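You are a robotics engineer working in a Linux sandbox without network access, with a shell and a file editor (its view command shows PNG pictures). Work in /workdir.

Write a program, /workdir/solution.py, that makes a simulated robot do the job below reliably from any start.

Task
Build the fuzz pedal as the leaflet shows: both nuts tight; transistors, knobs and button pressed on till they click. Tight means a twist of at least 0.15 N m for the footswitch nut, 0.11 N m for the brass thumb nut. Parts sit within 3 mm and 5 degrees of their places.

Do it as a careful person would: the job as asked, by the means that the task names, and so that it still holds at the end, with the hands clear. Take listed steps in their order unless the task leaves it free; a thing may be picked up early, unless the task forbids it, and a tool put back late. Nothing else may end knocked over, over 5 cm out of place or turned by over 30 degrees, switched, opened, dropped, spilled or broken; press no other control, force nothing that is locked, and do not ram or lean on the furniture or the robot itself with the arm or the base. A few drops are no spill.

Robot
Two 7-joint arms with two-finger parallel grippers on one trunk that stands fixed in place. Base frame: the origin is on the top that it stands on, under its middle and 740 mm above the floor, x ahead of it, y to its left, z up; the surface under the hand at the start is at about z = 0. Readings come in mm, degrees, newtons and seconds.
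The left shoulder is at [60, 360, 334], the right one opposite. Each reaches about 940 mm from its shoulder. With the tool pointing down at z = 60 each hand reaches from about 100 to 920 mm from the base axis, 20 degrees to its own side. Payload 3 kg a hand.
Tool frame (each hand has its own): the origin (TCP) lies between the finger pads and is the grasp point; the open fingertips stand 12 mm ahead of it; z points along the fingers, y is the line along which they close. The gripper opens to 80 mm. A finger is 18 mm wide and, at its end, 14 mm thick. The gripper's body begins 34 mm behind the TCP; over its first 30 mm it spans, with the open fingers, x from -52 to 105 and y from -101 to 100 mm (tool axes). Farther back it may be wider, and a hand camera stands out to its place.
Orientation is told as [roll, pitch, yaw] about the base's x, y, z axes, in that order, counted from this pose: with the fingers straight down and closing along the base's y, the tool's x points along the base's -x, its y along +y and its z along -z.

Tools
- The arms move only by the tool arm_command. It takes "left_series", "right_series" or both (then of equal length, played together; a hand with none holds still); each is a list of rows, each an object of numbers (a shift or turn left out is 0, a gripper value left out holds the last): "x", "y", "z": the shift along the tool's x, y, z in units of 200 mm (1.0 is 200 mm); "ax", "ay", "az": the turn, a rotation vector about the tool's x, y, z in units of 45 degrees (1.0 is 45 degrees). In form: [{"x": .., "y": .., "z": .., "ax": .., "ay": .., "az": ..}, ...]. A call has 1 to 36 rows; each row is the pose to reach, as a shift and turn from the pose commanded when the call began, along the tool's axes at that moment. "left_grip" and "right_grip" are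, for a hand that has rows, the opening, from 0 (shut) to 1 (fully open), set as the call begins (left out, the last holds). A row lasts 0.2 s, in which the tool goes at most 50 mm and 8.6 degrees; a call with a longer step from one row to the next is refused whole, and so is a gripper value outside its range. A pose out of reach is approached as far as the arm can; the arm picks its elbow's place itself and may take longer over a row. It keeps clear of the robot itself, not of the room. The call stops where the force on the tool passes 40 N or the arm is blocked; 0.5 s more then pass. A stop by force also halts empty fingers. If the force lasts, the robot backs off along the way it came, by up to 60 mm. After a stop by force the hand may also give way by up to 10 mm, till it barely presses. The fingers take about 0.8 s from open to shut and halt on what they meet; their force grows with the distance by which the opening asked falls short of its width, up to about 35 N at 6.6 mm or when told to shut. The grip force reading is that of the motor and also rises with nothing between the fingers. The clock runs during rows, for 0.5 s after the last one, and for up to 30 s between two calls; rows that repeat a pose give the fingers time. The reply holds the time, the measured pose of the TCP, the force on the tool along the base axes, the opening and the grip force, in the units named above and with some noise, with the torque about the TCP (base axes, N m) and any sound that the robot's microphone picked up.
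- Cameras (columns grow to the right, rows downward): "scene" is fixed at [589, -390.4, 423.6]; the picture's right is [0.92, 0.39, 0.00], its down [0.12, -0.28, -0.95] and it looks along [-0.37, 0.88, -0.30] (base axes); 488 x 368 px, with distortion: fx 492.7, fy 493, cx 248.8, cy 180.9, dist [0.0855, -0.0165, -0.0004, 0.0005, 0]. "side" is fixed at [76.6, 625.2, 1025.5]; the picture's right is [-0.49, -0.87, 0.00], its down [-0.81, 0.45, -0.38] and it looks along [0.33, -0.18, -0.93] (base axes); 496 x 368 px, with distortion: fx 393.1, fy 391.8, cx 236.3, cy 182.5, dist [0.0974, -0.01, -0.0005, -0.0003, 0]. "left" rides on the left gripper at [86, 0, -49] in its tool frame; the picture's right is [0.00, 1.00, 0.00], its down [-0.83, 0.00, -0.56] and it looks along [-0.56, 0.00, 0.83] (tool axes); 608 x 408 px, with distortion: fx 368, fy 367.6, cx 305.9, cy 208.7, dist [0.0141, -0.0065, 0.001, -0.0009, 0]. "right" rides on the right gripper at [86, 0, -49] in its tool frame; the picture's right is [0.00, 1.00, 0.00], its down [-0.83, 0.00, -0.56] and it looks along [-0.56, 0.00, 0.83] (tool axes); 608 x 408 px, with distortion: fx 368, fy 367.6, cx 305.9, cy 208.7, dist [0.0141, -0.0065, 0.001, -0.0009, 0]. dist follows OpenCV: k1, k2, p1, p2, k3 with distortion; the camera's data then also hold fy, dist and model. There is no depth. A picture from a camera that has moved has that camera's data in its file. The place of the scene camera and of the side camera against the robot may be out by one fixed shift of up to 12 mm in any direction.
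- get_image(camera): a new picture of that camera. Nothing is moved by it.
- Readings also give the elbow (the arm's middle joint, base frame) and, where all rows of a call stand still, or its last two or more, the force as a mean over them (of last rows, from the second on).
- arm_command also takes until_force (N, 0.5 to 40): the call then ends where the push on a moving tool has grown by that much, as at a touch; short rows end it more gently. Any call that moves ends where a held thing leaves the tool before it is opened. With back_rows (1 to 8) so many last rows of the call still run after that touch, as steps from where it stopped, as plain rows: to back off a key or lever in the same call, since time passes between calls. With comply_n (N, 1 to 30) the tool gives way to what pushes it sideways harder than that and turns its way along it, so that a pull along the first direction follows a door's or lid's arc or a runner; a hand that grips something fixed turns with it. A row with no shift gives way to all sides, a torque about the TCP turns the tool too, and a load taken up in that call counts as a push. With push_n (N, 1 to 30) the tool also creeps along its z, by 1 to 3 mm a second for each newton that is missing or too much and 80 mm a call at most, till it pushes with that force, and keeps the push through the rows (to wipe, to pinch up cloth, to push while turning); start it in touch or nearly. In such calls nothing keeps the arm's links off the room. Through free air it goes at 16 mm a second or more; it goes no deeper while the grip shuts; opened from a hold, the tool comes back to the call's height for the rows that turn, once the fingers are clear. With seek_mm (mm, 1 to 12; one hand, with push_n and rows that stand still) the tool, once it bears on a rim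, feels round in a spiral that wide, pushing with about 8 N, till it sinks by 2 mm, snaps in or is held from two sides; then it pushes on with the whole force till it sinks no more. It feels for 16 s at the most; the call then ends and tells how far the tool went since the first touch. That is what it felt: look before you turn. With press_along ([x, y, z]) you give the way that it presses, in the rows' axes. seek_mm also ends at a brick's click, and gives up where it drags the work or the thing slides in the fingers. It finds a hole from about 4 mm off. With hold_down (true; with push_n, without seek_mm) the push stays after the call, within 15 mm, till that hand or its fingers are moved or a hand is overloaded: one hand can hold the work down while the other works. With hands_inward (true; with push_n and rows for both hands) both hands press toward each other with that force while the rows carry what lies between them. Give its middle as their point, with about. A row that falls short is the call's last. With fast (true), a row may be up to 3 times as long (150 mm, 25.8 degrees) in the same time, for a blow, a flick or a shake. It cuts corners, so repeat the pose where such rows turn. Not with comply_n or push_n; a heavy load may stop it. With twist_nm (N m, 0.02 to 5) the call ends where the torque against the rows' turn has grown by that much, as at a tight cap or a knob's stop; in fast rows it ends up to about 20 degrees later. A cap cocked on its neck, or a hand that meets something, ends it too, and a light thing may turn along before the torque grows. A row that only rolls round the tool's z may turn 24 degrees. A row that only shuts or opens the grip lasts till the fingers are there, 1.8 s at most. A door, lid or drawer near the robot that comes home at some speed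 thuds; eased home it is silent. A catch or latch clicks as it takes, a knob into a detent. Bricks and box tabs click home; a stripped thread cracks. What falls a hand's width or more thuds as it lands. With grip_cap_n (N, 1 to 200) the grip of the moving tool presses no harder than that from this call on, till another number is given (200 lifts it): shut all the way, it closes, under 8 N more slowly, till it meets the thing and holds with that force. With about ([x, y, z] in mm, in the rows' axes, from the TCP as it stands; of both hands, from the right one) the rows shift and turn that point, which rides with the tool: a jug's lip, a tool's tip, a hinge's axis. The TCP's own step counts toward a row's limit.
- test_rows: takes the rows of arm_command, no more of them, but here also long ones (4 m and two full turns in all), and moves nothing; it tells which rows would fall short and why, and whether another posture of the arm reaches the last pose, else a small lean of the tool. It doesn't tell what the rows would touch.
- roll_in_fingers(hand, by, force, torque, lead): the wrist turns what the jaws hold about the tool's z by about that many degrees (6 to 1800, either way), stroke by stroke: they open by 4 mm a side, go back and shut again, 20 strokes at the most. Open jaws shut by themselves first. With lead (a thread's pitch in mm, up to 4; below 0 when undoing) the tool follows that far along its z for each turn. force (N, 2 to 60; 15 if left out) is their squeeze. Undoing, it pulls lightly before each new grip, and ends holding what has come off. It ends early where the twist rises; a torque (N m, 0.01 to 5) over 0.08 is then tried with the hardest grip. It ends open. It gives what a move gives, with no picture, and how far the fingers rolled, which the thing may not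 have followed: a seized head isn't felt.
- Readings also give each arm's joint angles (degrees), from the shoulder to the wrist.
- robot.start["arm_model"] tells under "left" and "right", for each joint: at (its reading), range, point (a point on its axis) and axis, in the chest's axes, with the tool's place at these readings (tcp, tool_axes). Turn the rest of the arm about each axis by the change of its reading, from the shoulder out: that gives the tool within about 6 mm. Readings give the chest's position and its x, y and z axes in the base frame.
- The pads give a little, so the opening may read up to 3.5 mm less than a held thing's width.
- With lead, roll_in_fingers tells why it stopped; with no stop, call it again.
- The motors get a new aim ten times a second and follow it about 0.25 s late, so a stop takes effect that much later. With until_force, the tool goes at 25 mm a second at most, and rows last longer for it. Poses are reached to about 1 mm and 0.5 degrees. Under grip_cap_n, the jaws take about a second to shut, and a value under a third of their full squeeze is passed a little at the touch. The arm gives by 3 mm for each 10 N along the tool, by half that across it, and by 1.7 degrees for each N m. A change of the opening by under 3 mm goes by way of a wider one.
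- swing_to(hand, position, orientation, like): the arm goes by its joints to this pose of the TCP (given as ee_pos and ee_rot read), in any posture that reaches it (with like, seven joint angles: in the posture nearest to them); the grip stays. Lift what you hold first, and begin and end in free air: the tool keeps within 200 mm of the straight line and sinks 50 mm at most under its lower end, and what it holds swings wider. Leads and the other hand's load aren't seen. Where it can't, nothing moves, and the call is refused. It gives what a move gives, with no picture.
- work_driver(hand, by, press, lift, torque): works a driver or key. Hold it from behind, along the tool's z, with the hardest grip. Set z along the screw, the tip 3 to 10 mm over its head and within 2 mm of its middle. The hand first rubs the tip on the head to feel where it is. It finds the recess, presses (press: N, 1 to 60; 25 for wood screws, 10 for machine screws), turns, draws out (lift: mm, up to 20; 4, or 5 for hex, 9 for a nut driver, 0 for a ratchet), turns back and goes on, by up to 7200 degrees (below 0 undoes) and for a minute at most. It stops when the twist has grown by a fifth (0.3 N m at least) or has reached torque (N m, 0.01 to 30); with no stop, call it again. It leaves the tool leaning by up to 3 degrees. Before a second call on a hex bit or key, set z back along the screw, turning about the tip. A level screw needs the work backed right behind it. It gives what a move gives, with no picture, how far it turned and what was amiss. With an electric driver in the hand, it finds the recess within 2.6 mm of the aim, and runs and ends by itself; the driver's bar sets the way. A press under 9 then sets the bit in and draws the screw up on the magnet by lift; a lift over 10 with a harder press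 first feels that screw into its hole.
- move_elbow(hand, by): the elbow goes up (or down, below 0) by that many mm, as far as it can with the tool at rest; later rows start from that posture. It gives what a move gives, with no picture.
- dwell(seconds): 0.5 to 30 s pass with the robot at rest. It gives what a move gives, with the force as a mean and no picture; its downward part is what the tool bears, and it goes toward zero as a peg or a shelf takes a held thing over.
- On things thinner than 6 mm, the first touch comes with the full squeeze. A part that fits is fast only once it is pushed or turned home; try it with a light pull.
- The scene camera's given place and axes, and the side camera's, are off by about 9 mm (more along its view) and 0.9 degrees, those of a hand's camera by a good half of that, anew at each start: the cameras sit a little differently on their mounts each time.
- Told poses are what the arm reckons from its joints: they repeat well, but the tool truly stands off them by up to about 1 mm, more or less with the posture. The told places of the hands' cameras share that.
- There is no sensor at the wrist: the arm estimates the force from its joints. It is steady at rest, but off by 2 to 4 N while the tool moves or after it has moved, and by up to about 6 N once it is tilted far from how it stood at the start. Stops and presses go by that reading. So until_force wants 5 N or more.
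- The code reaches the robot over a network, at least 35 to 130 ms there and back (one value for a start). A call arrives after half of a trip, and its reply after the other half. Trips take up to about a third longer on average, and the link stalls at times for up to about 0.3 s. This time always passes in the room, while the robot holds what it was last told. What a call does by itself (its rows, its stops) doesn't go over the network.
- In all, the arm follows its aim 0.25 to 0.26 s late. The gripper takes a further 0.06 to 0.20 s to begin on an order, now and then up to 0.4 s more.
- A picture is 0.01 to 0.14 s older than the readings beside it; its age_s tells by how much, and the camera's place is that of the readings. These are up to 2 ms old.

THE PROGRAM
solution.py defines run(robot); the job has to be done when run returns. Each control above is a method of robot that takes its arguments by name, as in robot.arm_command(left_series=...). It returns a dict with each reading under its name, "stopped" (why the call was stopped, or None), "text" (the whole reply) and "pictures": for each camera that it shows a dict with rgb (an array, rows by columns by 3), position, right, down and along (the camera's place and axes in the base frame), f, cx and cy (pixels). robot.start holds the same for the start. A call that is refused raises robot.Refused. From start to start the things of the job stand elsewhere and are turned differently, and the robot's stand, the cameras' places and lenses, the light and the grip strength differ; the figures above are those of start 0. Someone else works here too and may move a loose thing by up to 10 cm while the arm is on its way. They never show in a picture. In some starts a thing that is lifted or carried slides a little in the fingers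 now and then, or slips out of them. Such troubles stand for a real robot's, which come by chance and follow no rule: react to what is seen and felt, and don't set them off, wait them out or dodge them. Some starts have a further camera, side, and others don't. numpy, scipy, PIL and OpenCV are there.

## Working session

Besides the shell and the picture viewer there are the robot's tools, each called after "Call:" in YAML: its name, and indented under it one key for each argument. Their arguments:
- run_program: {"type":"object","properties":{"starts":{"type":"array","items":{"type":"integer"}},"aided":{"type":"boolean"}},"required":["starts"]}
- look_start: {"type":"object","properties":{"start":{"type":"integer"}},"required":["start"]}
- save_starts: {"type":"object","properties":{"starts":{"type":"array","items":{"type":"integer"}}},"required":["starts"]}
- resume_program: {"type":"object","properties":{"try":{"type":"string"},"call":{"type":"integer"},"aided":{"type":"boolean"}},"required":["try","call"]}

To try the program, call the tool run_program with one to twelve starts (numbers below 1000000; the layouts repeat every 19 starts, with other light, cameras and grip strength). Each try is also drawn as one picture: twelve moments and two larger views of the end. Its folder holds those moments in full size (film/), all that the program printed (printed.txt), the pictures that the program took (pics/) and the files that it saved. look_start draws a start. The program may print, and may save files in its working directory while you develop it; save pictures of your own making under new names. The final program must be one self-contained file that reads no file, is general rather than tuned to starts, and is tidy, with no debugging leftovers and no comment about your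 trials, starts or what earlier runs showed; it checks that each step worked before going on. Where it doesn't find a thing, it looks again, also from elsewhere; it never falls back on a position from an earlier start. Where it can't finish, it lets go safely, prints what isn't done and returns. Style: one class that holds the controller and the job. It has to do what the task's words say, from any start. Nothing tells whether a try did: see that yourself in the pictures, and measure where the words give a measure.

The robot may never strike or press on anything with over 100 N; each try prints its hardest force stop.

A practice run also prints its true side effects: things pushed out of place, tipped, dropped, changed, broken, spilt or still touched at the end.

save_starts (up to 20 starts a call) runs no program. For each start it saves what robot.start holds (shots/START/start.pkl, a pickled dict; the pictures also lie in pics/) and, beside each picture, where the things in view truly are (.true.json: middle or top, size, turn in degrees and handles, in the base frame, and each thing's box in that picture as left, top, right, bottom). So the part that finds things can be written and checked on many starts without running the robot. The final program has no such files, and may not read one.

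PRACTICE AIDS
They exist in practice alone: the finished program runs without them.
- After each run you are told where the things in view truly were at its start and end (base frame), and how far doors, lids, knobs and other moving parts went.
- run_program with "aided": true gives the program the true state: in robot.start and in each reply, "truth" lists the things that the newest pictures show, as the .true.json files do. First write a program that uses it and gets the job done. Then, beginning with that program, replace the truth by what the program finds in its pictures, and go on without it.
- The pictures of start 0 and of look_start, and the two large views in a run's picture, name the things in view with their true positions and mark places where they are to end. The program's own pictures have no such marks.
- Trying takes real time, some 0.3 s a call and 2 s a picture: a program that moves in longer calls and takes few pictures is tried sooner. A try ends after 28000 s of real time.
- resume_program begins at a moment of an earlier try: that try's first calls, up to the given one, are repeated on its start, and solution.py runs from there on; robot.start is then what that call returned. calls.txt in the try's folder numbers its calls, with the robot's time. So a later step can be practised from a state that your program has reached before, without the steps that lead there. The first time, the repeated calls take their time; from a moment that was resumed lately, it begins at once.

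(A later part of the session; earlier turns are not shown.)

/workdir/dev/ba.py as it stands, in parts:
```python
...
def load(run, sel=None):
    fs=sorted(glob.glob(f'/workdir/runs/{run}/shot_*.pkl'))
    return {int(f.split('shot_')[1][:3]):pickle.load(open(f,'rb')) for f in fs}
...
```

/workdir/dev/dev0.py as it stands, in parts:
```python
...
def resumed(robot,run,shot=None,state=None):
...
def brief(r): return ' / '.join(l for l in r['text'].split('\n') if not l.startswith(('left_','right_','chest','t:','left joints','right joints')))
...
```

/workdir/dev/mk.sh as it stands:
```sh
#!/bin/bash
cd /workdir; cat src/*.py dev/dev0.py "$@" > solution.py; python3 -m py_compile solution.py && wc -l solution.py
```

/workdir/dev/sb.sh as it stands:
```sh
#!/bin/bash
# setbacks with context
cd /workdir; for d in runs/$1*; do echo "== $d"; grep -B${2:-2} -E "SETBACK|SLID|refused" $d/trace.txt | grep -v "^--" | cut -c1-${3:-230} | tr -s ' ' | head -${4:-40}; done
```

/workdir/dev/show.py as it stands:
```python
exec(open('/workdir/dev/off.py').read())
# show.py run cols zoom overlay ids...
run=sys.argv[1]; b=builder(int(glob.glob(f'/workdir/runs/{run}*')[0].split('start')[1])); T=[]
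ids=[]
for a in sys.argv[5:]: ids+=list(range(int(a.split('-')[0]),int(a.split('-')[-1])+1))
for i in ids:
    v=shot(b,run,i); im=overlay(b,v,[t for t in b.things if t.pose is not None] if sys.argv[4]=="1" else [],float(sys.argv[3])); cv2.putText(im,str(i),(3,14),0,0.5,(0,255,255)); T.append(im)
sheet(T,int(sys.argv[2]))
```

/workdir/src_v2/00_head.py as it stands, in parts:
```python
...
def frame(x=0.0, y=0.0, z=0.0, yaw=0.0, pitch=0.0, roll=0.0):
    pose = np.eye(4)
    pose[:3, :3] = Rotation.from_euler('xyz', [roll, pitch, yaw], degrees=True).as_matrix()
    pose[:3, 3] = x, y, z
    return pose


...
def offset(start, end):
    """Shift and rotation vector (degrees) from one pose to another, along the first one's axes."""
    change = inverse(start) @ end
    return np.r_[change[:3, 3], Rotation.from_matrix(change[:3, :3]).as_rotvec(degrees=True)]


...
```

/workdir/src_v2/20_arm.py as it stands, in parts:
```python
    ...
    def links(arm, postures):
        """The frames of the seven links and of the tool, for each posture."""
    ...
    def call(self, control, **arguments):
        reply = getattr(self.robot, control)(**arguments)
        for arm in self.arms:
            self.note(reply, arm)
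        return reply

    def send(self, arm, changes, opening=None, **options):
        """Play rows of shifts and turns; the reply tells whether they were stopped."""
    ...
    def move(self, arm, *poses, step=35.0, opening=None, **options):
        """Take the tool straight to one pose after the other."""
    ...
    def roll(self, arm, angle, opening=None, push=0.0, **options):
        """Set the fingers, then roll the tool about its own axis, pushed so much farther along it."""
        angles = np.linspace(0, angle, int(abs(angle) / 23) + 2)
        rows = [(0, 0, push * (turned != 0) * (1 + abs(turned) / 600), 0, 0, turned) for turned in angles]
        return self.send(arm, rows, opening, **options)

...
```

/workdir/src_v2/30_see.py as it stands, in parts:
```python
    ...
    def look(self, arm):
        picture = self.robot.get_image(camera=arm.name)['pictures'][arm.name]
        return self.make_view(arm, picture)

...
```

```bash
cd /workdir && bash dev/sb.sh 040 2 200 30
```

```text
== runs/040_start100
[270s #164 p48] down 7 [ 2.06 -0.18 -6.48 -0.1 0.3 0.08] [ 0.4 0. -0.8]
[272s #167 p48] down 7 [-3.06 0.98 -7.5 0. 0.1 -0.02] [-0.2 -1.4 0.1]
[272s #167 p48] SETBACK the board did not go in
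[411s #281 p82] > swing_to {'hand': 'left', 'position': [391.8309304845194, 44.99476525528846, 112.05217963856688], 'orientation': [-0.09999987378225908, -3.102019153046947e-07, 27.18481732117538], 
[411s #281 p82] swing ended elsewhere left [ -76. 11. 30. -145. -13. 155. -106.] [ -76. 11. 30. -146. -13. 155. -106.]
[411s #281 p82] SETBACK the footswitch slipped out of the fingers
[517s #351 p111] swing ended elsewhere right [ 34. 69. 79. -72. -74. 96. -61.] [ 36. 66. 74. -72. -69. 99. -62.]
[521s #355 p113] survey 14 ['l', 'l', 'l', 'l', 'l', 'l', 'l', 'l', 'l', 'r', 'r', 'r', 'r', 'r'] [ 2 8 66 139 138 136 44 9]
[521s #355 p113] SETBACK the footswitch is nowhere to be seen
[625s #422 p140] swing ended elsewhere right [ 34. 69. 79. -72. -74. 96. -61.] [ 35. 66. 75. -72. -70. 98. -62.]
[645s #435 p145] survey 15 ['l', 'l', 'l', 'l', 'l', 'l', 'l', 'r', 'r', 'r', 'r', 'r', 'r', 'r', 'l'] [ 0 16 78 123 96 77 91 50 11]
[645s #435 p145] SETBACK the footswitch is nowhere to be seen
[755s #501 p170] swing ended elsewhere right [ 34. 69. 79. -72. -74. 96. -61.] [ 35. 66. 75. -72. -70. 98. -62.]
[769s #512 p175] survey 13 ['l', 'l', 'l', 'l', 'l', 'l', 'l', 'l', 'r', 'r', 'r', 'r', 'r'] [ 1 13 64 199 204 50 11]
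[769s #512 p175] SETBACK the footswitch is nowhere to be seen
[868s #570 p199] swing ended elsewhere right [ 34. 69. 79. -72. -74. 96. -61.] [ 35. 66. 75. -72. -70. 98. -62.]
[890s #585 p205] survey 13 ['r', 'r', 'r', 'r', 'r', 'r', 'r', 'r', 'r', 'r', 'r', 'l', 'l'] [ 0 20 85 165 116 81 37 36 2]
[890s #585 p205] SETBACK the footswitch is nowhere to be seen
[1002s #655 p234] swing ended elsewhere right [ 93. 3. -24. -129. 0. 123. 39.] [ 81. 3. -12. -129. -0. 123. 39.]
[1002s #656 p235] survey 13 ['l', 'l', 'l', 'l', 'l', 'l', 'l', 'l', 'r', 'r', 'r', 'r', 'r'] [ 1 18 103 136 157 86 32 8 1]
[1002s #656 p235] SETBACK the footswitch is nowhere to be seen
[1134s #735 p265] swing ended elsewhere left [ -37. -5. -46. -137. 5. 130. 19.] [ -42. -5. -41. -137. 6. 130. 18.]
[1134s #736 p266] survey 14 ['l', 'l', 'l', 'l', 'l', 'l', 'l', 'r', 'r', 'r', 'r', 'r', 'r', 'l'] [ 0 11 73 130 198 105 21 4]
[1134s #736 p266] SETBACK the footswitch is nowhere to be seen
== runs/040_start102
[600s #392 p96] stroke 130 129.63 4813.94 False -0.52 0.03 15.10
[607s #395 p96] stroke 130 95.63 4943.57 True -0.32 -0.02 15.10
[610s #397 p96] SETBACK the thumb nut did not get tight
[868s #540 p98] stroke 120 100.25 4848.92 True -0.26 0.02 15.10
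[873s #543 p98] stroke 120 120.05 4949.17 False 0.14 -0.12 15.10
[876s #545 p98] SETBACK the thumb nut did not get tight
[1126s #683 p100] stroke 120 120.11 4846.92 False -0.46 -0.01 15.40
[1132s #686 p100] stroke 120 119.91 4967.03 False -0.76 -0.02 15.40
[1135s #688 p100] SETBACK the thumb nut did not get tight
[1397s #835 p102] stroke 120 62.21 4935.77 True -0.08 0.03 15.10
[1402s #838 p102] stroke 120 119.51 4997.98 True -0.38 -0.14 15.10
[1406s #840 p102] SETBACK the thumb nut did not get tight
[1683s #1002 p104] stroke 120 0.89 4886.38 True 0.81 0.11 15.10
[1688s #1005 p104] stroke 120 120.09 4926.38 False -0.19 0.09 15.10
[1691s #1007 p104] SETBACK the thumb nut did not get tight
[2002s #1199 p106] stroke 120 119.97 4861.16 False -0.01 0.02 15.10
[2008s #1202 p106] stroke 120 120.07 4981.13 False -0.11 -0.05 15.10
[2011s #1204 p106] SETBACK the thumb nut did not get tight
[2248s #1336 p108] stroke 120 120.59 4848.26 False -0.11 -0.17 15.10
[2253s #1339 p108] stroke 120 120.19 4968.86 False -0.11 -0.30 15.10
[2256s #1341 p108] SETBACK the thumb nut did not get tight
== runs/040_start107
[160s #90 p35] in hand 0.76 21 [ 0. 0.29 0.31 -0. 0. -0. ]
[165s #92 p35] swing ended elsewhere left [-105. -9. 61. -136. 10. 131. 39.] [-100. -7. 56. -136. 8. 131. 40.]
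[165s #92 p35] swing refused it found no way there; nothing moved left [-100.1, -7.4, 56.1, -135.6, 8.3, 131.0, 40.3] [-145.7, 14.5, 101.9, -162.3, -35.9, 155.0, 73.7]
[436s #287 p86] locate cover 0.86 263 [-0.03 0.01 -0.22 0. -0. 1.16]
[437s #289 p87] confirm thumb nut 0.22 90 [ 0.06 -0.09 2.97 0. 0. -0. ]
[437s #289 p87] SETBACK the thumb nut is not all the way down
[460s #308 p90] locate cover 0.94 245 [ 0.29 0.91 -0.09 0. 0. 1.01]
[461s #310 p91] confirm thumb nut 0.96 94 [-0.05 -0.04 1.78 -0. -0. 0. ]
[461s #310 p91] SETBACK the thumb nut is not all the way down
[632s #409 p104] stroke 280 20.10 2258.68 True 1.34 -0.12 22.20
[636s #414 p105] locate cover 0.20 270 [-0.63 5.06 0.06 0. -0. 6.45]
[636s #414 p105] SETBACK the cover is not where it was
[648s #424 p109] on thread [ 0.59 -0.94 -4.07 0.3 0. 0.08] [0.2 3. 0.2]
[654s #426 p109] stroke 280 280.18 0.00 False 2.87 -0.01 4.80
[658s #427 p109] SETBACK the fingers did not close on the footswitch nut
[664s #430 p110] locate cover 0.20 233 [-3.83 11. -0.02 -0. 0. 6.41]
[664s #430 p110] SETBACK the cover is not where it was
[690s #449 p116] over [ -0.62 -0.03 -23.15 -0.3 -0.1 0.01]
[692s #450 p116] on thread [ -0.76 0.14 -11.15 -0.7 -0.3 -0.09] [-3.6 -5.8 14.3]
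[692s #450 p116] SETBACK the footswitch nut did not meet its thread
[697s #456 p118] over [ -0.36 0.26 -23. -0.1 -0.2 0.05]
[698s #457 p118] on thread [ -0.16 -0.52 -10.6 -0.4 -0.5 -0.05] [-5. -4.7 13.7]
[698s #457 p118] SETBACK the footswitch nut did not meet its thread
[704s #463 p120] over [ 0.01 0.02 -23.19 -0. -0.2 -0.17]
[705s #464 p120] on thread [ 0.01 0.02 -11.09 -0.4 -0.1 -0.17] [-4.6 -6.4 13.8]
[705s #464 p120] SETBACK the footswitch nut did not meet its thread
[710s #470 p122] over [ 0.1 -0.41 -22.8 -0. -0.2 -0.11]
[712s #471 p122] on thread [ -0.05 -0.55 -10.6 -0.4 0. -0.11] [-2.3 -4.7 14.5]
[712s #471 p122] SETBACK the footswitch nut did not meet its thread
== runs/040_start95
[147s #67 p23] true in hand [ 0.1 0.1 -0.3] tilt 0 yaw 0
[147s #67 p24] in hand 0.79 734 [-0.11 -0.11 -0.21 -0. -0. -0.1 ]
[150s #69 p24] swing refused it found no way there; nothing moved left [0.2, -11.3, 61.0, -144.2, 14.4, 137.4, -56.4] [-29.8, 12.6, 90.5, -151.2, -13.1, 133.2, -79.5]
[171s #84 p28] in hand 0.83 49 [-0.01 -0.46 0.27 0. -0. -0.18]
[174s #86 p28] swing ended elsewhere left [ -77. -11. 70. -163. 27. 157. -75.] [ -74. -10. 67. -163. 24. 158. -72.]
[174s #86 p28] swing refused it found no way there; nothing moved left [-74.3, -9.5, 67.0, -163.2, 23.6, 157.6, -72.3] [-59.3, 29.0, 113.8, -154.5, -38.6, 134.7, -139.6]
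[174s #86 p28] swing refused it found no way there; nothing moved left [-74.3, -9.5, 67.0, -163.2, 23.6, 157.6, -72.3] [-68.1, 9.2, 92.0, -158.8, -5.8, 146.0, -107.3]
[264s #143 p42] true in hand [ 0.5 -0.6 -0.4] tilt 0 yaw 0
[264s #143 p43] grip board 0.90 0.91 102 [-0.04 0.01 -0.03 0.01 -0.05 0. ]
[271s #146 p43] SETBACK the board is out of reach
[310s #163 p48] locate board 0.77 679 [-0.46 -1.43 0.03 -0. -0. -0.15]
[312s #165 p49] locate board 0.77 998 [ 0.03 0.01 -0.01 0. -0. 0.04]
[314s #166 p49] SETBACK the fingers met something on the way to the board
[384s #203 p60] true in hand [0. 0.2 0.5] tilt 0 yaw 0
[384s #203 p61] grip board 0.68 0.66 571 [ 0.08 0.03 -0.03 -0.19 0.14 -0. ]
[391s #206 p61] SETBACK the board is out of reach
[407s #209 p62] locate board 0.73 678 [-1.54 -1.91 -0.04 -0. -0. -0.51]
[408s #211 p63] locate board 0.72 967 [-0.25 -0.12 0.3 -0. -0. 0.21]
[410s #212 p63] SETBACK the fingers met something on the way to the board
[486s #252 p74] true in hand [ 0.8 -1. 0.3] tilt 0 yaw 0
[486s #252 p75] grip board 0.83 0.84 462 [-0.05 0.07 0.04 0.24 -0.02 -0. ]
[493s #255 p75] SETBACK the board is out of reach
[577s #297 p86] true in hand [ 0.8 -0.8 0.3] tilt 0 yaw 0
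[577s #297 p87] grip board 0.81 0.80 508 [ 0.03 0.02 0.03 -0.01 -0. -0. ]
[584s #300 p87] SETBACK the board is out of reach
[665s #340 p98] true in hand [0.4 0.1 0.2] tilt 0 yaw 0
[665s #340 p99] grip board 0.87 0.85 108 [ 0.03 -0.03 0.04 0.07 -0.15 -0. ]
[673s #343 p99] SETBACK the board is out of reach
== runs/040_start96
[395s #279 p94] over [ 0.13 -0.17 -11.06 -0. 0.1 0.12]
[396s #280 p94] on thread [ 0.34 -0.39 -7.06 -0. 0.1 0.12] [-1.3 -3.4 5.6]
[396s #280 p94] SETBACK the thumb nut did not meet its thread
[522s #355 p101] locate cover 0.95 248 [-0.15 0.67 -0.16 0. 0. 0.57]
[524s #357 p102] confirm thumb nut 0.97 94 [-0.15 -0.23 2. 0. -0. 0. ]
[524s #357 p102] SETBACK the thumb nut is not all the way down
[546s #376 p105] locate cover 0.95 261 [-0.31 -0.1 -0.15 0. 0. 0.22]
[548s #378 p106] confirm thumb nut 0.89 93 [ 0.19 -0.14 2.86 0. 0. 0. ]
[548s #378 p106] SETBACK the thumb nut is not all the way down
[578s #403 p109] locate cover 0.92 231 [-0.57 -0.08 -0.05 0. 0. 0.5 ]
[579s #405 p110] confirm thumb nut 0.72 93 [ 0.34 -0.2 2.92 0. 0. -0. ]
[579s #405 p110] SETBACK the thumb nut is not all the way down
== runs/040_start98
[275s #177 p62] locate spacer 0.46 188 [ 0.02 -0. -0.04 -0. -0. -0. ]
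[278s #179 p62] gripped [-0.41 0.46 -0.18 -0.2 0.1 0.2 ] 0.00 [ 1.1 -0.5 0.9]
[279s #180 p62] SETBACK the fingers did not close on the spacer
[605s #389 p106] locate cover 0.93 201 [ 0.97 -0.41 -0.46 -0. 0. 0.64]
[607s #391 p107] confirm footswitch nut 0.25 127 [-0.15 0.05 1.37 -0. -0. 0. ]
[607s #391 p107] SETBACK the footswitch nut is not all the way down
```

```bash
cd /workdir && grep -n -A62 "STEP thumb" runs/040_start102/trace.txt | cut -c1-170 | tr -s ' ' | sed 's/^[0-9]*-//' | awk '{printf "%s%s", $0, (/stroke/ && NR%2 ? " || " : "\n")}'
```

```text
183:[364s #253 p91] ==== STEP thumb nut
[364s #253 p91] pick thumb nut right 2.60 [ 0. 0. 14.5 0. 180. 0. ]
[367s #255 p92] locate thumb nut 0.88 93 [-0.1 0.18 0.04 0. -0. 0. ]
[368s #257 p93] locate thumb nut 0.78 187 [-0.14 0.06 0.5 0. -0. -0. ]
[371s #259 p93] gripped [ 0.01 -0.24 0.04 -0. 0.1 0.2 ] 14.90 [-1.2 0.3 -1.4]
[371s #260 p93] true in hand [-0.3 0.2 -0.3] tilt 0 yaw 76
[371s #260 p94] in hand 0.74 52 [ 0. -0.21 0.11 0. -0. -0. ]
[376s #263 p94] true in hand [ 0.6 -0.1 0. ] tilt 0 yaw 77
[376s #263 p95] locate cover 0.95 174 [ 0.19 0.22 0.26 0. -0. 0.07]
[376s #263 p95] grip thumb nut 0.75 0.85 51 [-0.17 -0. 0.24 0. -0.49 -0. ]
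[377s #265 p95] true in hand [0.2 0.2 0.1] tilt 0 yaw 77
[377s #265 p96] locate cover 0.88 281 [ 0.02 -0. 0.17 -0. -0. -0.04]
[377s #265 p96] grip thumb nut 0.80 0.92 51 [-0.18 0. 0.3 -0. -0.84 -0. ]
[378s #266 p96] over [ -0.03 -0.01 -11.28 0.1 0. 0.03]
[379s #267 p96] on thread [-0.16 -0.19 -6.08 0.1 0. 0.03] [-2.6 -2.4 4.6]
[382s #269 p96] stroke 130 130.03 0.00 False 5.08 -0.03 14.90
[388s #272 p96] stroke 130 130.03 130.03 False 1.08 0.14 15.40 || [393s #275 p96] stroke 130 130.03 260.05 False 0.88 -0.04 15.40
[399s #278 p96] stroke 130 130.33 390.08 False 0.88 -0.12 15.10 || [404s #281 p96] stroke 130 130.03 520.40 False 0.68 0.00 15.40
[409s #284 p96] stroke 130 130.23 650.43 False 0.88 -0.19 15.10 || [414s #287 p96] stroke 130 130.33 780.66 False 0.88 -0.22 15.10
[420s #290 p96] stroke 130 130.33 910.98 False 0.88 -0.09 15.40 || [425s #293 p96] stroke 130 129.93 1041.31 False 1.28 0.03 15.10
[431s #296 p96] stroke 130 130.03 1171.23 False 0.98 -0.05 15.10 || [436s #299 p96] stroke 130 130.23 1301.26 False 0.98 -0.18 15.40
[441s #302 p96] stroke 130 130.13 1431.49 False 1.08 -0.13 15.10 || [446s #305 p96] stroke 130 130.23 1561.61 False 0.98 0.02 14.90
[451s #308 p96] stroke 130 130.23 1691.84 False 0.68 -0.24 15.10 || [457s #311 p96] stroke 130 130.33 1822.07 False 0.78 0.00 15.10
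[462s #314 p96] stroke 130 130.03 1952.39 False 1.18 -0.19 14.90 || [467s #317 p96] stroke 130 130.13 2082.42 False 0.68 -0.02 15.40
[472s #320 p96] stroke 130 130.23 2212.54 False -0.22 -0.18 15.40 || [478s #323 p96] stroke 130 116.83 2342.77 True 0.08 0.04 15.10
[484s #326 p96] stroke 130 117.93 2459.60 True -0.22 0.03 15.10 || [489s #329 p96] stroke 130 61.03 2577.52 True -0.02 -0.07 15.10
[494s #332 p96] stroke 130 130.53 2638.55 False -0.62 -0.05 15.40 || [499s #335 p96] stroke 130 130.43 2769.07 False -0.52 0.10 15.40
[505s #338 p96] stroke 130 86.23 2899.50 True -0.22 0.00 15.10 || [510s #341 p96] stroke 130 130.13 2985.73 False -0.52 0.02 15.40
[516s #344 p96] stroke 130 124.33 3115.85 True -0.32 -0.01 15.10 || [521s #347 p96] stroke 130 92.23 3240.18 True -0.32 0.04 15.10
[526s #350 p96] stroke 130 92.93 3332.41 True -0.12 0.01 15.10 || [531s #353 p96] stroke 130 60.53 3425.33 True -0.12 0.03 15.10
[536s #356 p96] stroke 130 93.43 3485.86 True -0.02 -0.05 15.10 || [541s #359 p96] stroke 130 66.53 3579.28 True -0.72 0.06 15.10
[546s #362 p96] stroke 130 130.13 3645.81 False 0.08 -0.09 15.40 || [552s #365 p96] stroke 130 130.23 3775.94 False 0.28 0.00 15.40
[557s #368 p96] stroke 130 130.23 3906.16 False 0.28 0.05 15.40 || [562s #371 p96] stroke 130 130.23 4036.39 False -0.12 0.08 15.40
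[569s #374 p96] stroke 130 130.13 4166.61 True -0.22 0.08 15.10 || [573s #377 p96] stroke 130 2.63 4296.74 True 0.88 -0.05 15.10
[578s #380 p96] stroke 130 92.33 4336.74 True 0.38 -0.01 15.10 || [583s #383 p96] stroke 130 130.43 4429.07 False -0.22 0.03 15.10
[589s #386 p96] stroke 130 124.53 4559.49 True -0.72 0.00 15.10 || [595s #389 p96] stroke 130 129.93 4684.02 True -0.32 -0.07 15.10
[600s #392 p96] stroke 130 129.63 4813.94 False -0.52 0.03 15.10 || [607s #395 p96] stroke 130 95.63 4943.57 True -0.32 -0.02 15.10
[610s #397 p96] SETBACK the thumb nut did not get tight
[614s #400 p97] locate cover 0.90 189 [-0.29 2.67 -0.04 0. -0. -3.14]
[615s #402 p98] locate cover 0.89 266 [-0.03 0.02 -0.04 0. -0. -0. ]
[618s #405 p98] over [ 0.23 -0.3 -11.74 -0.4 -0.3 0.38]
[619s #406 p98] on thread [ 0.74 -0.12 -3.94 -0.3 -0.3 0.28] [0.1 0.8 0.1]
```

```bash
cd /workdir && for r in 98 107 96; do echo == $r; sed -n '/STEP thumb/,/STEP knob/p' runs/040_start$r/trace.txt | grep -E "stroke|confirm|STEP|thread|true seat" | tr -s ' ' | awk '/stroke/{printf "%d:%d%s,z%.1f,t%.2f ", $7,$6,($8=="True"?"!":""),$9,$10; next}{print "\n" $0}' | head -30 | cut -c1-900; done
```

```text
== 98

[405s #279 p93] ==== STEP thumb nut

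[420s #293 p98] on thread [ 0.11 -0.29 -6.39 0.1 0.1 0.02] [-0.9 -1.9 5.8]
0:280,z3.1,t0.02 280:280,z0.7,t-0.12 560:280,z-0.2,t0.00 840:280,z0.5,t-0.03 1120:280,z0.4,t0.10 1400:280,z-0.2,t0.05 1681:280,z-0.2,t-0.02 1961:223!,z0.1,t-0.05 2184:41!,z0.7,t0.00 2226:45!,z0.6,t-0.05 2271:18!,z0.4,t-0.02 2311:21!,z1.1,t0.05 2351:17!,z0.2,t0.05 
[509s #338 p100] confirm thumb nut 0.58 94 [-0.1 0.16 0.58 -0. -0. 0. ]

[509s #338 p100] true seat thumb nut [ 0.1 -0.9] foot 49.00 want 48.61 tilt 0

[509s #338 p100] ==== STEP footswitch nut

[524s #352 p105] on thread [-0.12 -0.32 -6.06 0.1 -0. -0.28] [-0.2 -1.6 5.5]
0:280,z3.8,t-0.13 280:280,z-0.2,t-0.07 560:280,z0.1,t-0.07 840:280,z0.1,t0.02 1120:280,z-0.0,t0.01 1401:280,z0.2,t0.01 1681:280,z-0.0,t0.00 1961:275!,z-0.3,t-0.02 2237:10!,z0.5,t0.10 2277:6!,z1.6,t0.11 2317:41!,z1.6,t0.02 
[607s #391 p107] confirm footswitch nut 0.25 127 [-0.15 0.05 1.37 -0. -0. 0. ]

[616s #397 p109] on thread [-0.27 0.35 -4.6 -0. -0.2 -0.08] [ 1.7 -1. 1.8]
0:57!,z2.6,t0.22 57:31!,z-0.3,t-0.05 97:57!,z1.7,t0.08 155:37!,z-0.2,t-0.04 195:28!,z-0.0,t0.01 235:61!,z1.7,t0.12 297:55!,z2.0,t-0.01 352:55!,z-0.4,t0.07 407:71!,z1.9,t-0.15 478:25!,z1.8,t0.18 518:55!,z1.7,t-0.07 574:31!,z1.8,t0.15 614:32!,z-0.4,t0.12 654:1!,z1.7,t0.00 
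[681s #445 p111] confirm footswitch nut 0.56 127 [-0.23 0.13 0.7 0. -0. -0. ]

[681s #445 p111] true seat footswitch nut [ 0.8 -1.6] foot 49.00 want 48.46 tilt 0

[681s #445 p111] ==== STEP knob
== 107

[316s #219 p76] ==== STEP thumb nut

[350s #247 p85] on thread [ 0.55 -0.27 -6.97 -0. 0. 0.05] [-1.8 -2.1 7.2]
0:279,z4.3,t0.00 279:280,z0.7,t-0.12 560:59!,z1.4,t-0.01 619:280,z0.9,t-0.04 899:279,z0.5,t-0.06 1179:280,z0.6,t-0.01 1459:280,z0.8,t-0.02 1740:280,z0.6,t-0.10 2020:180!,z0.5,t-0.06 2200:5!,z1.6,t-0.02 2240:6!,z1.6,t0.03 2280:7!,z1.2,t-0.08 
[437s #289 p87] confirm thumb nut 0.22 90 [ 0.06 -0.09 2.97 0. 0. -0. ]

[445s #295 p89] on thread [-0.34 -0.12 -4.58 0. 0.1 -0.11] [-0.6 0.6 0.3]
0:10!,z3.5,t0.13 40:9!,z1.2,t0.22 80:7!,z1.1,t-0.03 
[461s #310 p91] confirm thumb nut 0.96 94 [-0.05 -0.04 1.78 -0. -0. 0. ]

[469s #316 p93] on thread [ 0.23 -0.41 -3.86 -0.1 0.1 0.11] [-1.6 -1.1 1.8]
0:2!,z3.7,t0.10 40:0!,z1.3,t0.15 80:63!,z-0.0,t-0.12 143:17!,z1.2,t0.02 183:22!,z0.7,t0.04 223:22!,z1.0,t-0.05 
[497s #340 p95] confirm thumb nut 0.90 93 [ 0.14 -0.03 0.66 0. 0. 0. ]

[497s #340 p95] true seat thumb nut [ 0.1 -0. ] foot 49.00 want 48.80 tilt 0

[497s #340 p95] ==== STEP footswitch nut

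[552s #377 p104] on thread [-0.21 -0.84 -6.24 -0.2 0.1 -0. ] [-2.1 0.3 6.5]
0:280,z3.4,t0.01 280:280,z0.9,t0.10 560:280,z0.3,t-0.13 840:280,z0.4,t-0.01 1120:280,z0.6,t-0.10 1400:280,z0.5,t0.04 1681:280,z0.4,t0.11 1961:216!,z1.3,t-0.08 2178:19!,z1.0,t-0.09 2218:12!,z1.3,t-0.05 2258:20!,z1.3,t-0.12 
[648s #424 p109] on thread [ 0.59 -0.94 -4.07 0.3 0. 0.08] [0.2 3. 0.2]
0:280,z2.9,t-0.01 
[692s #450 p116] on thread [ -0.76 0.14 -11.15 -0.7 -0.3 -0.09] [-3.6 -5.8 14.3]

[692s #450 p116] SETBACK the footswitch nut did not meet its thread

[698s #457 p118] on thread [ -0.16 -0.52 -10.6 -0.4 -0.5 -0.05] [-5. -4.7 13.7]

[698s #457 p118] SETBACK the footswitch nut did not meet its thread
== 96

[381s #266 p89] ==== STEP thumb nut

[396s #280 p94] on thread [ 0.34 -0.39 -7.06 -0. 0.1 0.12] [-1.3 -3.4 5.6]

[396s #280 p94] SETBACK the thumb nut did not meet its thread

[419s #300 p100] on thread [ 0.43 -0.09 -6.75 -0.1 0.1 -0.01] [-1.6 -3.9 5.2]
0:280,z3.7,t0.11 280:252!,z1.0,t0.32 532:38!,z0.7,t0.16 572:165!,z0.6,t0.30 738:280,z0.8,t0.08 1019:33!,z0.9,t0.03 1059:279,z0.3,t0.30 1338:42!,z1.1,t0.17 1381:45!,z1.6,t0.25 1427:65!,z0.5,t0.25 1492:31!,z0.8,t0.24 1532:74!,z0.9,t0.22 1607:280,z1.1,t0.20 1887:280,z0.7,t0.06 2167:19!,z1.3,t0.24 2207:7!,z1.2,t0.31 2247:16!,z0.7,t0.29 
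[524s #357 p102] confirm thumb nut 0.97 94 [-0.15 -0.23 2. 0. -0. 0. ]

[532s #363 p104] on thread [-0.15 -0.41 -3.46 0.1 -0. -0.21] [-0.5 -0.5 -1. ]
0:0!,z3.7,t0.19 40:4!,z1.3,t0.20 80:9!,z1.2,t0.33 
[548s #378 p106] confirm thumb nut 0.89 93 [ 0.19 -0.14 2.86 0. 0. 0. ]

[555s #384 p108] on thread [ 0.34 0.17 -3.81 -0.2 -0.1 0.07] [ 1.5 0.2 -0.2]
0:9!,z3.8,t0.16 40:54!,z2.6,t0.25 94:16!,z0.5,t0.17 134:1!,z2.5,t0.25 174:11!,z1.0,t0.23 
[579s #405 p110] confirm thumb nut 0.72 93 [ 0.34 -0.2 2.92 0. 0. -0. ]

[586s #411 p112] on thread [ 0.08 0.04 -3.56 0. 0.1 -0.04] [ 1.3 -0.3 -0.1]
0:18!,z3.4,t-0.14 40:1!,z1.4,t0.13 80:54!,z0.5,t0.24 134:0!,z1.2,t0.07 174:2!,z1.0,t0.27 214:26!,z1.0,t0.20 
[614s #435 p114] confirm thumb nut 0.79 94 [-0.28 -0.42 1.48 0. -0. -0. ]

[614s #435 p114] true seat thumb nut [-0.3 -0.5] foot 49.00 want 48.92 tilt 0

[614s #435 p114] ==== STEP footswitch nut

[670s #471 p123] on thread [ 0.04 -0.08 -6.61 0. 0.1 -0.18] [ 0.2 -1.1 5.1]
0:175!,z4.1,t0.17 175:280,z0.3,t0.09 456:280,z0.3,t0.04 736:280,z0.3,t0.28 1016:280,z0.5,t0.22 1296:146!,z1.0,t0.11 1443:127!,z0.5,t-0.03 1570:280,z0.6,t0.23 1850:279,z1.4,t0.13 2130:49!,z1.6,t0.18 2179:0!,z1.6,t0.16 2219:4!,z1.6,t0.21 2259:18!,z1.7,t0.03 
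[761s #516 p125] confirm footswitch nut 0.68 118 [-0.28 0.26 0.34 -0. -0. 0. ]
```

```bash
cd /workdir && sed -n '266,270p;326,332p' runs/040_start102/calls.txt | cut -c1-220; grep -h "grip_force" /dev/null; python3 - <<'E'
import pickle
d=pickle.load(open('/workdir/runs/040_start102/shot_096.pkl','rb'))
for t in d['truth']:
    if 'nut' in t['name']: print(t)
E
python3 dev/show.py 040_start107 3 1 0 83 87 91 102 104 105
```

```text
266 378.4 s arm_command
267 379.3 s arm_command
268 380.5 s arm_command
269 382.5 s arm_command
270 385.1 s arm_command
326 483.9 s arm_command
327 486.1 s arm_command
328 486.9 s arm_command
329 488.7 s arm_command
330 490.2 s arm_command
331 491.0 s arm_command
332 493.5 s arm_command
{'name': 'footswitch nut', 'centre': [89.0, 228.0, 5.0], 'size': [24.0, 24.0, 9.0], 'yaw': 80.0, 'tilt': 0, 'foot_top_z': [0.0, 9.0]}
{'name': 'brass thumb nut', 'centre': [464.0, 183.0, 69.0], 'size': [16.0, 16.0, 11.0], 'yaw': 17.0, 'tilt': 0, 'foot_top_z': [63.0, 74.0]}
```

View /workdir/pics/s.png

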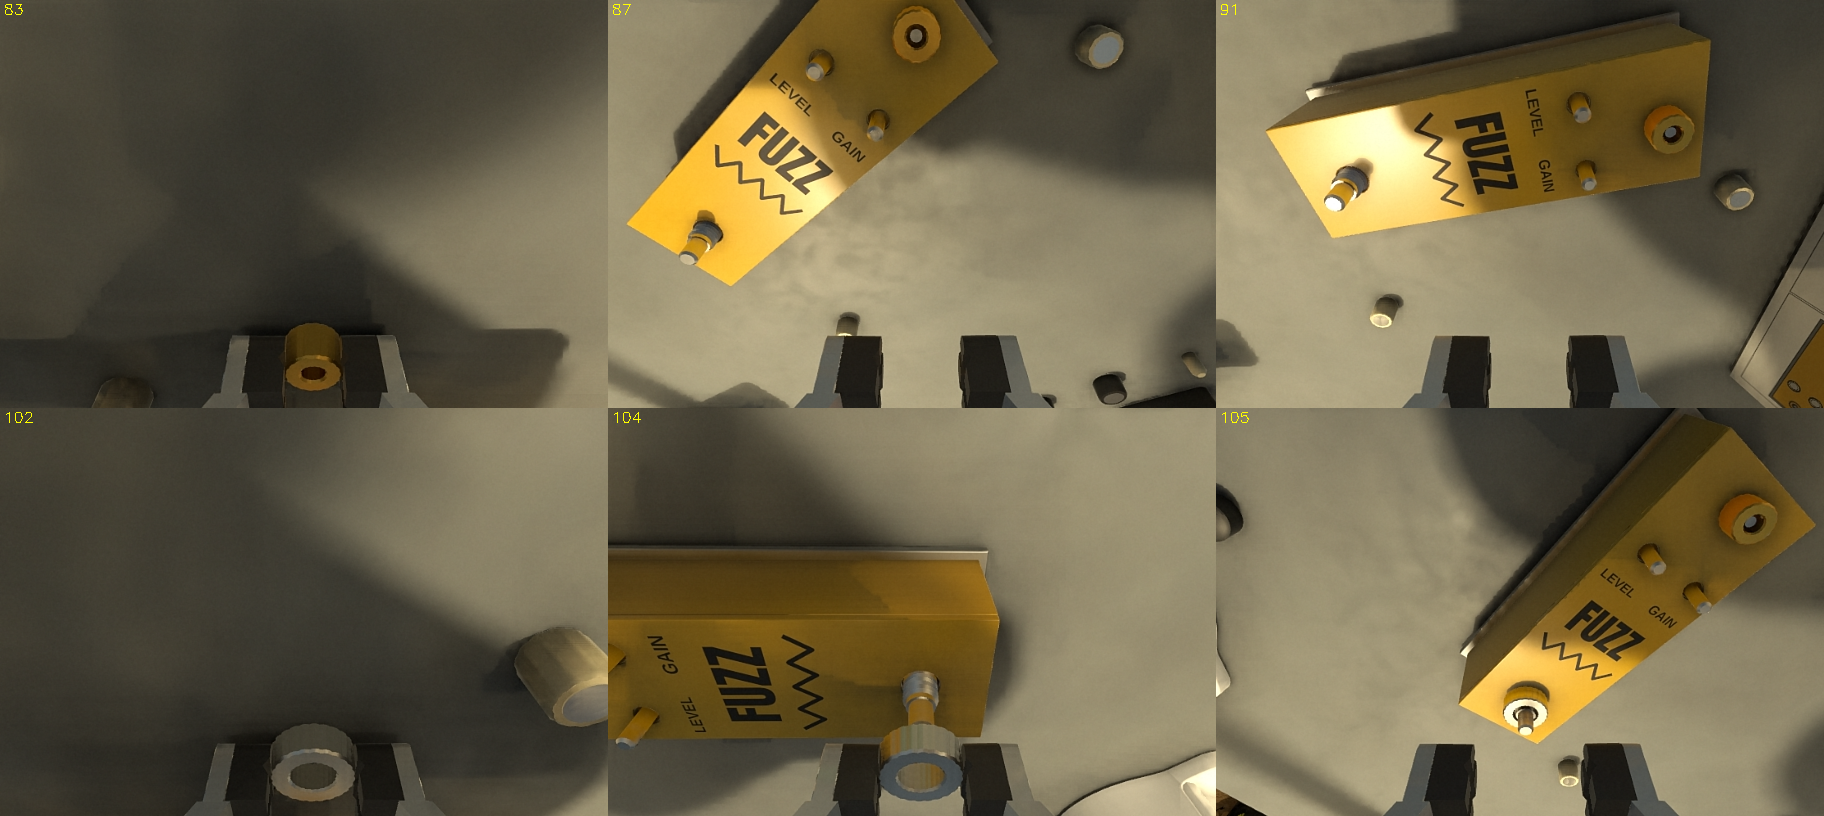

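```bash
cd /workdir && cat > dev/e20.py <<'E'
def run(robot):
    b=resumed(robot,'040_start102',shot=96); arm=b.arms[1]; arm.load=None
    start=arm.pose.copy(); print('q',np.degrees(arm.q).round(), 'gap',arm.gap, 'z',start[2,3])
    fr=b.links(arm,arm.q)[0]; ax=fr[:7,:3,2]; J=np.c_[np.cross(ax,fr[7,:3,3]-fr[:7,:3,3])/1000,ax].T
    print('null',np.linalg.svd(J)[2][-1])
    def yaws():
        b.look(arm); T={t['name']:t for t in b.truth}
        return [T[n]['yaw'] if n in T else None for n in ('brass thumb nut','pedal cover')]
    print(yaws())
    for opening in (22,0):
      for push in (0,1.5):
        out=[]
        for tw in (0.04,0.08,0.12,0.16,0.22,0.3):
            for k in range(2):
                q0=arm.q; r=b.roll(arm,66,opening,push,twist_nm=tw); done=offset(start,arm.pose)[5]; t=arm.twist; dq=np.degrees(arm.q-q0); gf=r['right_grip_force']
                b.roll(arm,-done,22); b.move(arm,start); out.append(f'{tw}:{done:.0f}{"!" if r["stopped"] else ""}({t:.2f})')
        print('open',opening,'push',push,*out,dq.round(1),gf,yaws())
    for tq in (0.12,0.2):
        r=b.call('roll_in_fingers',hand='right',by=90,force=35,torque=tq,lead=0.7); print(brief(r),yaws()); arm.aim=arm.pose; b.move(arm,start,opening=22)
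E
bash dev/mk.sh dev/e20.py
```

```text
1725 solution.py
```

Call:
resume_program:
  try: "040_start102"
  call: 331
  aided: true

```text
start 102: the program ran to its end; ended at 710 s after 155 calls; force stops 0; side effects: none; picture: runs/041_start102/film.png
truly, at the start (base frame, mm): pedal base middle [396.0, 163.0, 29.0], turned -75.0 degrees; pedal battery middle [237.0, 137.0, 9.0], turned -152.0 degrees; fuzz circuit board middle [250.0, 36.0, 18.0], turned -88.0 degrees; spacer middle [337.0, -62.0, 9.0], turned -91.0 degrees; spacer middle [150.0, -6.0, 9.0], turned 130.0 degrees; footswitch middle [455.0, 51.0, 25.0], turned 74.0 degrees; pedal cover middle [347.0, 288.0, 22.0], turned 84.0 degrees; transistor middle [229.0, 264.0, 8.0], turned -97.0 degrees; pedal knob middle [258.0, 198.0, 8.0], turned 38.0 degrees; transistor middle [330.0, 28.0, 8.0], turned -139.0 degrees; pedal knob middle [175.0, 315.0, 8.0], turned -80.0 degrees; footswitch nut middle [89.0, 228.0, 5.0], turned 80.0 degrees; brass thumb nut middle [372.0, 363.0, 6.0], turned -13.0 degrees; footswitch button middle [436.0, 357.0, 6.0], turned 138.0 degrees; pedal leaflet middle [613.0, 176.0, 133.0], turned -89.0 degrees; switch tip middle [436.0, -135.0, 9.0], turned -90.0 degrees
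truly, at the end (base frame, mm): pedal base middle [397.0, 166.0, 29.0], turned -76.0 degrees; pedal battery middle [425.0, 173.0, 15.0], turned -76.0 degrees; fuzz circuit board middle [423.0, 173.0, 44.0], turned -76.0 degrees; spacer middle [383.0, 162.0, 37.0], turned -167.0 degrees; spacer middle [464.0, 183.0, 37.0], turned -8.0 degrees; footswitch middle [337.0, 151.0, 43.0], turned 104.0 degrees; pedal cover middle [397.0, 166.0, 28.0], turned -77.0 degrees; transistor middle [410.0, 156.0, 36.0], turned -130.0 degrees; pedal knob middle [258.0, 198.0, 8.0], turned 38.0 degrees; transistor middle [403.0, 182.0, 36.0], turned -126.0 degrees; pedal knob middle [175.0, 315.0, 8.0], turned -80.0 degrees; footswitch nut middle [89.0, 228.0, 5.0], turned 80.0 degrees; brass thumb nut middle [465.0, 183.0, 54.0], turned -2.0 degrees; footswitch button middle [436.0, 357.0, 6.0], turned 138.0 degrees; pedal leaflet middle [613.0, 176.0, 133.0], turned -89.0 degrees; switch tip middle [436.0, -135.0, 9.0], turned -90.0 degrees
q [ 41.  44.  13. -96. -14. 138.  36.] gap 22.1 z 64.8
null [-0.48  0.08  0.55  0.02 -0.58 -0.07  0.34]
[1.0, -76.0]
open 22 push 0 0.04:66(-0.01) 0.04:67(-0.16) 0.08:67(-0.01) 0.08:67(-0.13) 0.12:66(-0.10) 0.12:67(-0.12) 0.16:66(-0.01) 0.16:66(-0.23) 0.22:66(-0.07) 0.22:66(-0.20) 0.3:66(-0.10) 0.3:66(0.05) [ 10.8  -1.  -12.2  -0.1  13.2   0.6  58.3] 0.1 [1.0, -76.0]
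open 22 push 1.5 0.04:66(0.02) 0.04:66(-0.17) 0.08:67(-0.23) 0.08:66(0.00) 0.12:66(-0.15) 0.12:67(-0.21) 0.16:66(0.01) 0.16:67(-0.06) 0.22:66(-0.05) 0.22:66(-0.17) 0.3:67(0.00) 0.3:67(-0.08) [ 10.6  -0.8 -12.1  -0.3  13.5   1.2  58.5] 0.1 [1.0, -76.0]
open 0 push 0 0.04:2!(0.09) 0.04:2!(0.08) 0.08:65!(-0.15) 0.08:34!(0.09) 0.12:43!(-0.01) 0.12:66(0.10) 0.16:66(-0.18) 0.16:28!(-0.03) 0.22:28!(0.00) 0.22:66(-0.01) 0.3:66(0.07) 0.3:66(-0.13) [ 11.   -1.5 -12.5  -0.7  12.8   1.6  58.4] 21.9 [1.0, -76.0]
open 0 push 1.5 0.04:15!(-0.03) 0.04:0!(0.06) 0.08:30!(-0.07) 0.08:64!(0.03) 0.12:66(0.10) 0.12:66(-0.23) 0.16:66(-0.06) 0.16:66(-0.15) 0.22:66(-0.09) 0.22:66(-0.20) 0.3:66(-0.14) 0.3:66(0.10) [ 11.1  -1.3 -12.4  -0.1  12.9   1.2  58.2] 22.1 [0.0, -77.0]
fingers rolled: 79.0 / strokes: 4 / stopped: the twist at the wrist rose to the torque asked for [-1.0, -77.0]
fingers rolled: 90.0 / strokes: 2 [-2.0, -77.0]
```

```bash
cd /workdir && cat > dev/e20.py <<'E'
def run(robot):
    b=resumed(robot,'040_start102',shot=96); arm=b.arms[1]; arm.load=None
    start=arm.pose.copy()
    def yaws():
        b.look(arm); T={t['name']:t for t in b.truth}
        return [T[n]['yaw'] if n in T else None for n in ('brass thumb nut','pedal cover')]
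    out=[]
    for tw in (0.03,0.06,0.1,0.15,0.2):
        b.roll(arm,66,22); t0=arm.twist; r=b.roll(arm,-66,22,twist_nm=tw); done=offset(start,arm.pose)[5]; t=arm.twist; b.move(arm,start); out.append(f'{tw}:{66-done:.0f}{"!" if r["stopped"] else ""}({t0:.2f}>{t:.2f})')
    print('reverse, open',*out)
    for opening in (22,0,22,0):
        b.move(arm,start,opening=22); b.move(arm,opening=opening); out=[f'{arm.twist:.2f}']
        for a in (.3,.3,.3,.5,.5,1,1,2,2,4,4,8,8):
            b.send(arm,[(0,0,0,0,0,a)]); out.append(f'{arm.twist:.2f}/{offset(arm.pose,arm.aim)[5]:.1f}')
        b.move(arm,opening=22); print(opening,*out)
    b.move(arm,start); print(yaws())
    for lift in (0.5,1.0):
        b.move(arm,opening=0); b.roll(arm,10,0,-lift); f=arm.force; b.move(arm,opening=22); b.move(arm,start); print('lift',lift,f,yaws())
    b.roll(arm,60,22)
    for tw in (0.05,0.1,0.15,0.2,0.25):
        a0=offset(start,arm.pose)[5]; r=b.roll(arm,-10,0,1,twist_nm=tw); d=a0-offset(start,arm.pose)[5]; b.move(arm,opening=22); b.move(arm,start@frame(yaw=60)); print('undo',tw,round(d),bool(r['stopped']),yaws(),end='; ')
E
bash dev/mk.sh dev/e20.py
```

```text
1727 solution.py
```

Call:
resume_program:
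  try: "040_start102"
  call: 331
  aided: true

```text
start 102: the program ran to its end; ended at 592 s after 112 calls; force stops 0; side effects: none; picture: runs/042_start102/film.png
truly, at the start (base frame, mm): pedal base middle [396.0, 163.0, 29.0], turned -75.0 degrees; pedal battery middle [237.0, 137.0, 9.0], turned -152.0 degrees; fuzz circuit board middle [250.0, 36.0, 18.0], turned -88.0 degrees; spacer middle [337.0, -62.0, 9.0], turned -91.0 degrees; spacer middle [150.0, -6.0, 9.0], turned 130.0 degrees; footswitch middle [455.0, 51.0, 25.0], turned 74.0 degrees; pedal cover middle [347.0, 288.0, 22.0], turned 84.0 degrees; transistor middle [229.0, 264.0, 8.0], turned -97.0 degrees; pedal knob middle [258.0, 198.0, 8.0], turned 38.0 degrees; transistor middle [330.0, 28.0, 8.0], turned -139.0 degrees; pedal knob middle [175.0, 315.0, 8.0], turned -80.0 degrees; footswitch nut middle [89.0, 228.0, 5.0], turned 80.0 degrees; brass thumb nut middle [372.0, 363.0, 6.0], turned -13.0 degrees; footswitch button middle [436.0, 357.0, 6.0], turned 138.0 degrees; pedal leaflet middle [613.0, 176.0, 133.0], turned -89.0 degrees; switch tip middle [436.0, -135.0, 9.0], turned -90.0 degrees
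truly, at the end (base frame, mm): pedal base middle [397.0, 164.0, 29.0], turned -75.0 degrees; fuzz circuit board middle [423.0, 172.0, 44.0], turned -75.0 degrees; footswitch middle [337.0, 149.0, 43.0], turned 105.0 degrees; pedal cover middle [397.0, 165.0, 28.0], turned -76.0 degrees; pedal knob middle [258.0, 198.0, 8.0], turned 38.0 degrees; pedal knob middle [175.0, 315.0, 8.0], turned -80.0 degrees; footswitch nut middle [89.0, 228.0, 5.0], turned 80.0 degrees; brass thumb nut middle [464.0, 183.0, 54.0], turned -1.0 degrees; footswitch button middle [436.0, 357.0, 6.0], turned 138.0 degrees; pedal leaflet middle [613.0, 176.0, 133.0], turned -89.0 degrees; switch tip middle [436.0, -135.0, 9.0], turned -90.0 degrees; control knob middle [366.0, -135.0, 8.0], turned -90.0 degrees; control knob middle [301.0, -135.0, 8.0], turned -90.0 degrees; control knob middle [236.0, -135.0, 8.0], turned -90.0 degrees; black pickup middle [396.0, -205.0, 16.0], turned -94.0 degrees; cream pickup middle [266.0, -205.0, 16.0], turned -85.0 degrees
reverse, open 0.03:21!(-0.06>-0.15) 0.06:67(-0.12>-0.11) 0.1:66(-0.05>-0.13) 0.15:66(0.06>-0.10) 0.2:66(-0.02>-0.25)
22 -0.06 -0.04/0.3 -0.02/0.1 -0.12/-0.1 -0.07/-0.1 -0.04/-0.1 0.01/-0.0 -0.04/-0.0 0.00/0.1 -0.17/0.2 -0.05/0.1 0.05/0.2 0.06/0.1 -0.04/0.1
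0 -0.17 -0.20/0.3 -0.11/0.3 -0.03/0.2 -0.09/0.3 -0.05/0.5 0.02/-0.0 -0.03/0.2 0.10/0.2 0.03/0.1 0.05/0.2 -0.03/0.1 -0.08/0.1 -0.01/0.4
22 -0.18 -0.20/0.2 -0.25/0.0 -0.29/0.3 -0.16/0.3 -0.26/0.3 -0.17/-0.1 -0.20/0.0 -0.14/0.0 -0.15/0.1 0.00/0.0 0.00/-0.1 -0.15/0.1 -0.12/-0.1
0 -0.04 0.00/0.4 0.08/0.4 -0.06/0.3 -0.01/0.5 -0.04/0.5 0.02/0.4 0.10/0.4 0.00/0.2 0.09/0.3 0.12/0.2 0.02/0.1 -0.08/0.1 -0.04/0.1
[-1.0, -76.0]
lift 0.5 [-1.4  0.2 -0.2] [-1.0, -76.0]
lift 1.0 [-1.  -0.6 -1.6] [-2.0, -76.0]
undo 0.05 3 True [-1.0, -76.0]; undo 0.1 3 True [-1.0, -75.0]; undo 0.15 10 False [-1.0, -75.0]; undo 0.2 10 False [-1.0, -76.0]; undo 0.25 10 False [-1.0, -76.0];
```

```bash
cd /workdir && cat > dev/e20.py <<'E'
def run(robot):
    b=resumed(robot,'040_start102',shot=96); arm=b.arms[1]; arm.load=None
    start=arm.pose.copy()
    def yaws():
        b.look(arm); T={t['name']:t for t in b.truth}
        return f"{T['brass thumb nut']['yaw']:.0f}/{T['pedal cover']['yaw']:.0f}"
    def stroke(angle,rate,tw):
        rows=[(0,0,0,0,0,0)]+[(0,0,1.0,0,0,a) for a in np.arange(rate,angle+.01,rate)]
        r=b.send(arm,rows,0,twist_nm=tw); done=offset(start,arm.pose)[5]; b.roll(arm,-done,22); b.move(arm,start)
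        print(f'{tw}:{done:.0f}{"!" if r["stopped"] else ""}>{yaws()}',end=' '); return r['stopped']
    print(yaws())
    for k in range(8):
        if stroke(100,3,0.04): break
    for tw in (0.04,0.06,0.06,0.08,0.08,0.1,0.1,0.12,0.12,0.14,0.14,0.17,0.17,0.2,0.2,0.25): stroke(45,1.5,tw)
    print()
    for rate in (15,15,5,5,1,1,0.5,0.5): stroke(min(35*rate,45),rate,0.5)
E
bash dev/mk.sh dev/e20.py
```

```text
1722 solution.py
```

Call:
resume_program:
  try: "040_start102"
  call: 313
  aided: true

```text
start 102: the program ran to its end; ended at 655 s after 101 calls; force stops 0; side effects: none; picture: runs/043_start102/film.png
truly, at the start (base frame, mm): pedal base middle [396.0, 163.0, 29.0], turned -75.0 degrees; pedal battery middle [237.0, 137.0, 9.0], turned -152.0 degrees; fuzz circuit board middle [250.0, 36.0, 18.0], turned -88.0 degrees; spacer middle [337.0, -62.0, 9.0], turned -91.0 degrees; spacer middle [150.0, -6.0, 9.0], turned 130.0 degrees; footswitch middle [455.0, 51.0, 25.0], turned 74.0 degrees; pedal cover middle [347.0, 288.0, 22.0], turned 84.0 degrees; transistor middle [229.0, 264.0, 8.0], turned -97.0 degrees; pedal knob middle [258.0, 198.0, 8.0], turned 38.0 degrees; transistor middle [330.0, 28.0, 8.0], turned -139.0 degrees; pedal knob middle [175.0, 315.0, 8.0], turned -80.0 degrees; footswitch nut middle [89.0, 228.0, 5.0], turned 80.0 degrees; brass thumb nut middle [372.0, 363.0, 6.0], turned -13.0 degrees; footswitch button middle [436.0, 357.0, 6.0], turned 138.0 degrees; pedal leaflet middle [613.0, 176.0, 133.0], turned -89.0 degrees; switch tip middle [436.0, -135.0, 9.0], turned -90.0 degrees
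truly, at the end (base frame, mm): pedal base middle [397.0, 164.0, 29.0], turned -75.0 degrees; pedal battery middle [425.0, 172.0, 15.0], turned -75.0 degrees; fuzz circuit board middle [423.0, 172.0, 44.0], turned -75.0 degrees; spacer middle [383.0, 161.0, 37.0], turned -166.0 degrees; spacer middle [464.0, 182.0, 37.0], turned -6.0 degrees; footswitch middle [337.0, 149.0, 43.0], turned 105.0 degrees; pedal cover middle [397.0, 165.0, 28.0], turned -76.0 degrees; transistor middle [410.0, 154.0, 36.0], turned -130.0 degrees; pedal knob middle [258.0, 198.0, 8.0], turned 38.0 degrees; transistor middle [403.0, 181.0, 36.0], turned -125.0 degrees; pedal knob middle [175.0, 315.0, 8.0], turned -80.0 degrees; footswitch nut middle [89.0, 228.0, 5.0], turned 80.0 degrees; brass thumb nut middle [464.0, 182.0, 54.0], turned -5.0 degrees; footswitch button middle [436.0, 357.0, 6.0], turned 138.0 degrees; pedal leaflet middle [613.0, 176.0, 133.0], turned -89.0 degrees; switch tip middle [436.0, -135.0, 9.0], turned -90.0 degrees
-126/-75
0.04:5!>-132/-75 0.04:45>-176/-75 0.06:45>138/-75 0.06:45>95/-75 0.08:45>50/-75 0.08:-0!>50/-75 0.1:45>11/-76 0.1:15!>11/-75 0.12:24!>5/-75 0.12:3!>5/-76 0.14:3!>5/-76 0.14:44>3/-76 0.17:29!>2/-76 0.17:45>1/-76 0.2:25!>1/-76 0.2:30!>0/-76 0.25:45>-1/-76 
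0.5:45>-1/-76 0.5:45>-1/-76 0.5:45>-1/-76 0.5:45>-2/-76 0.5:35>-3/-76 0.5:35>-3/-76 0.5:17>-4/-76 0.5:17>-5/-76
```

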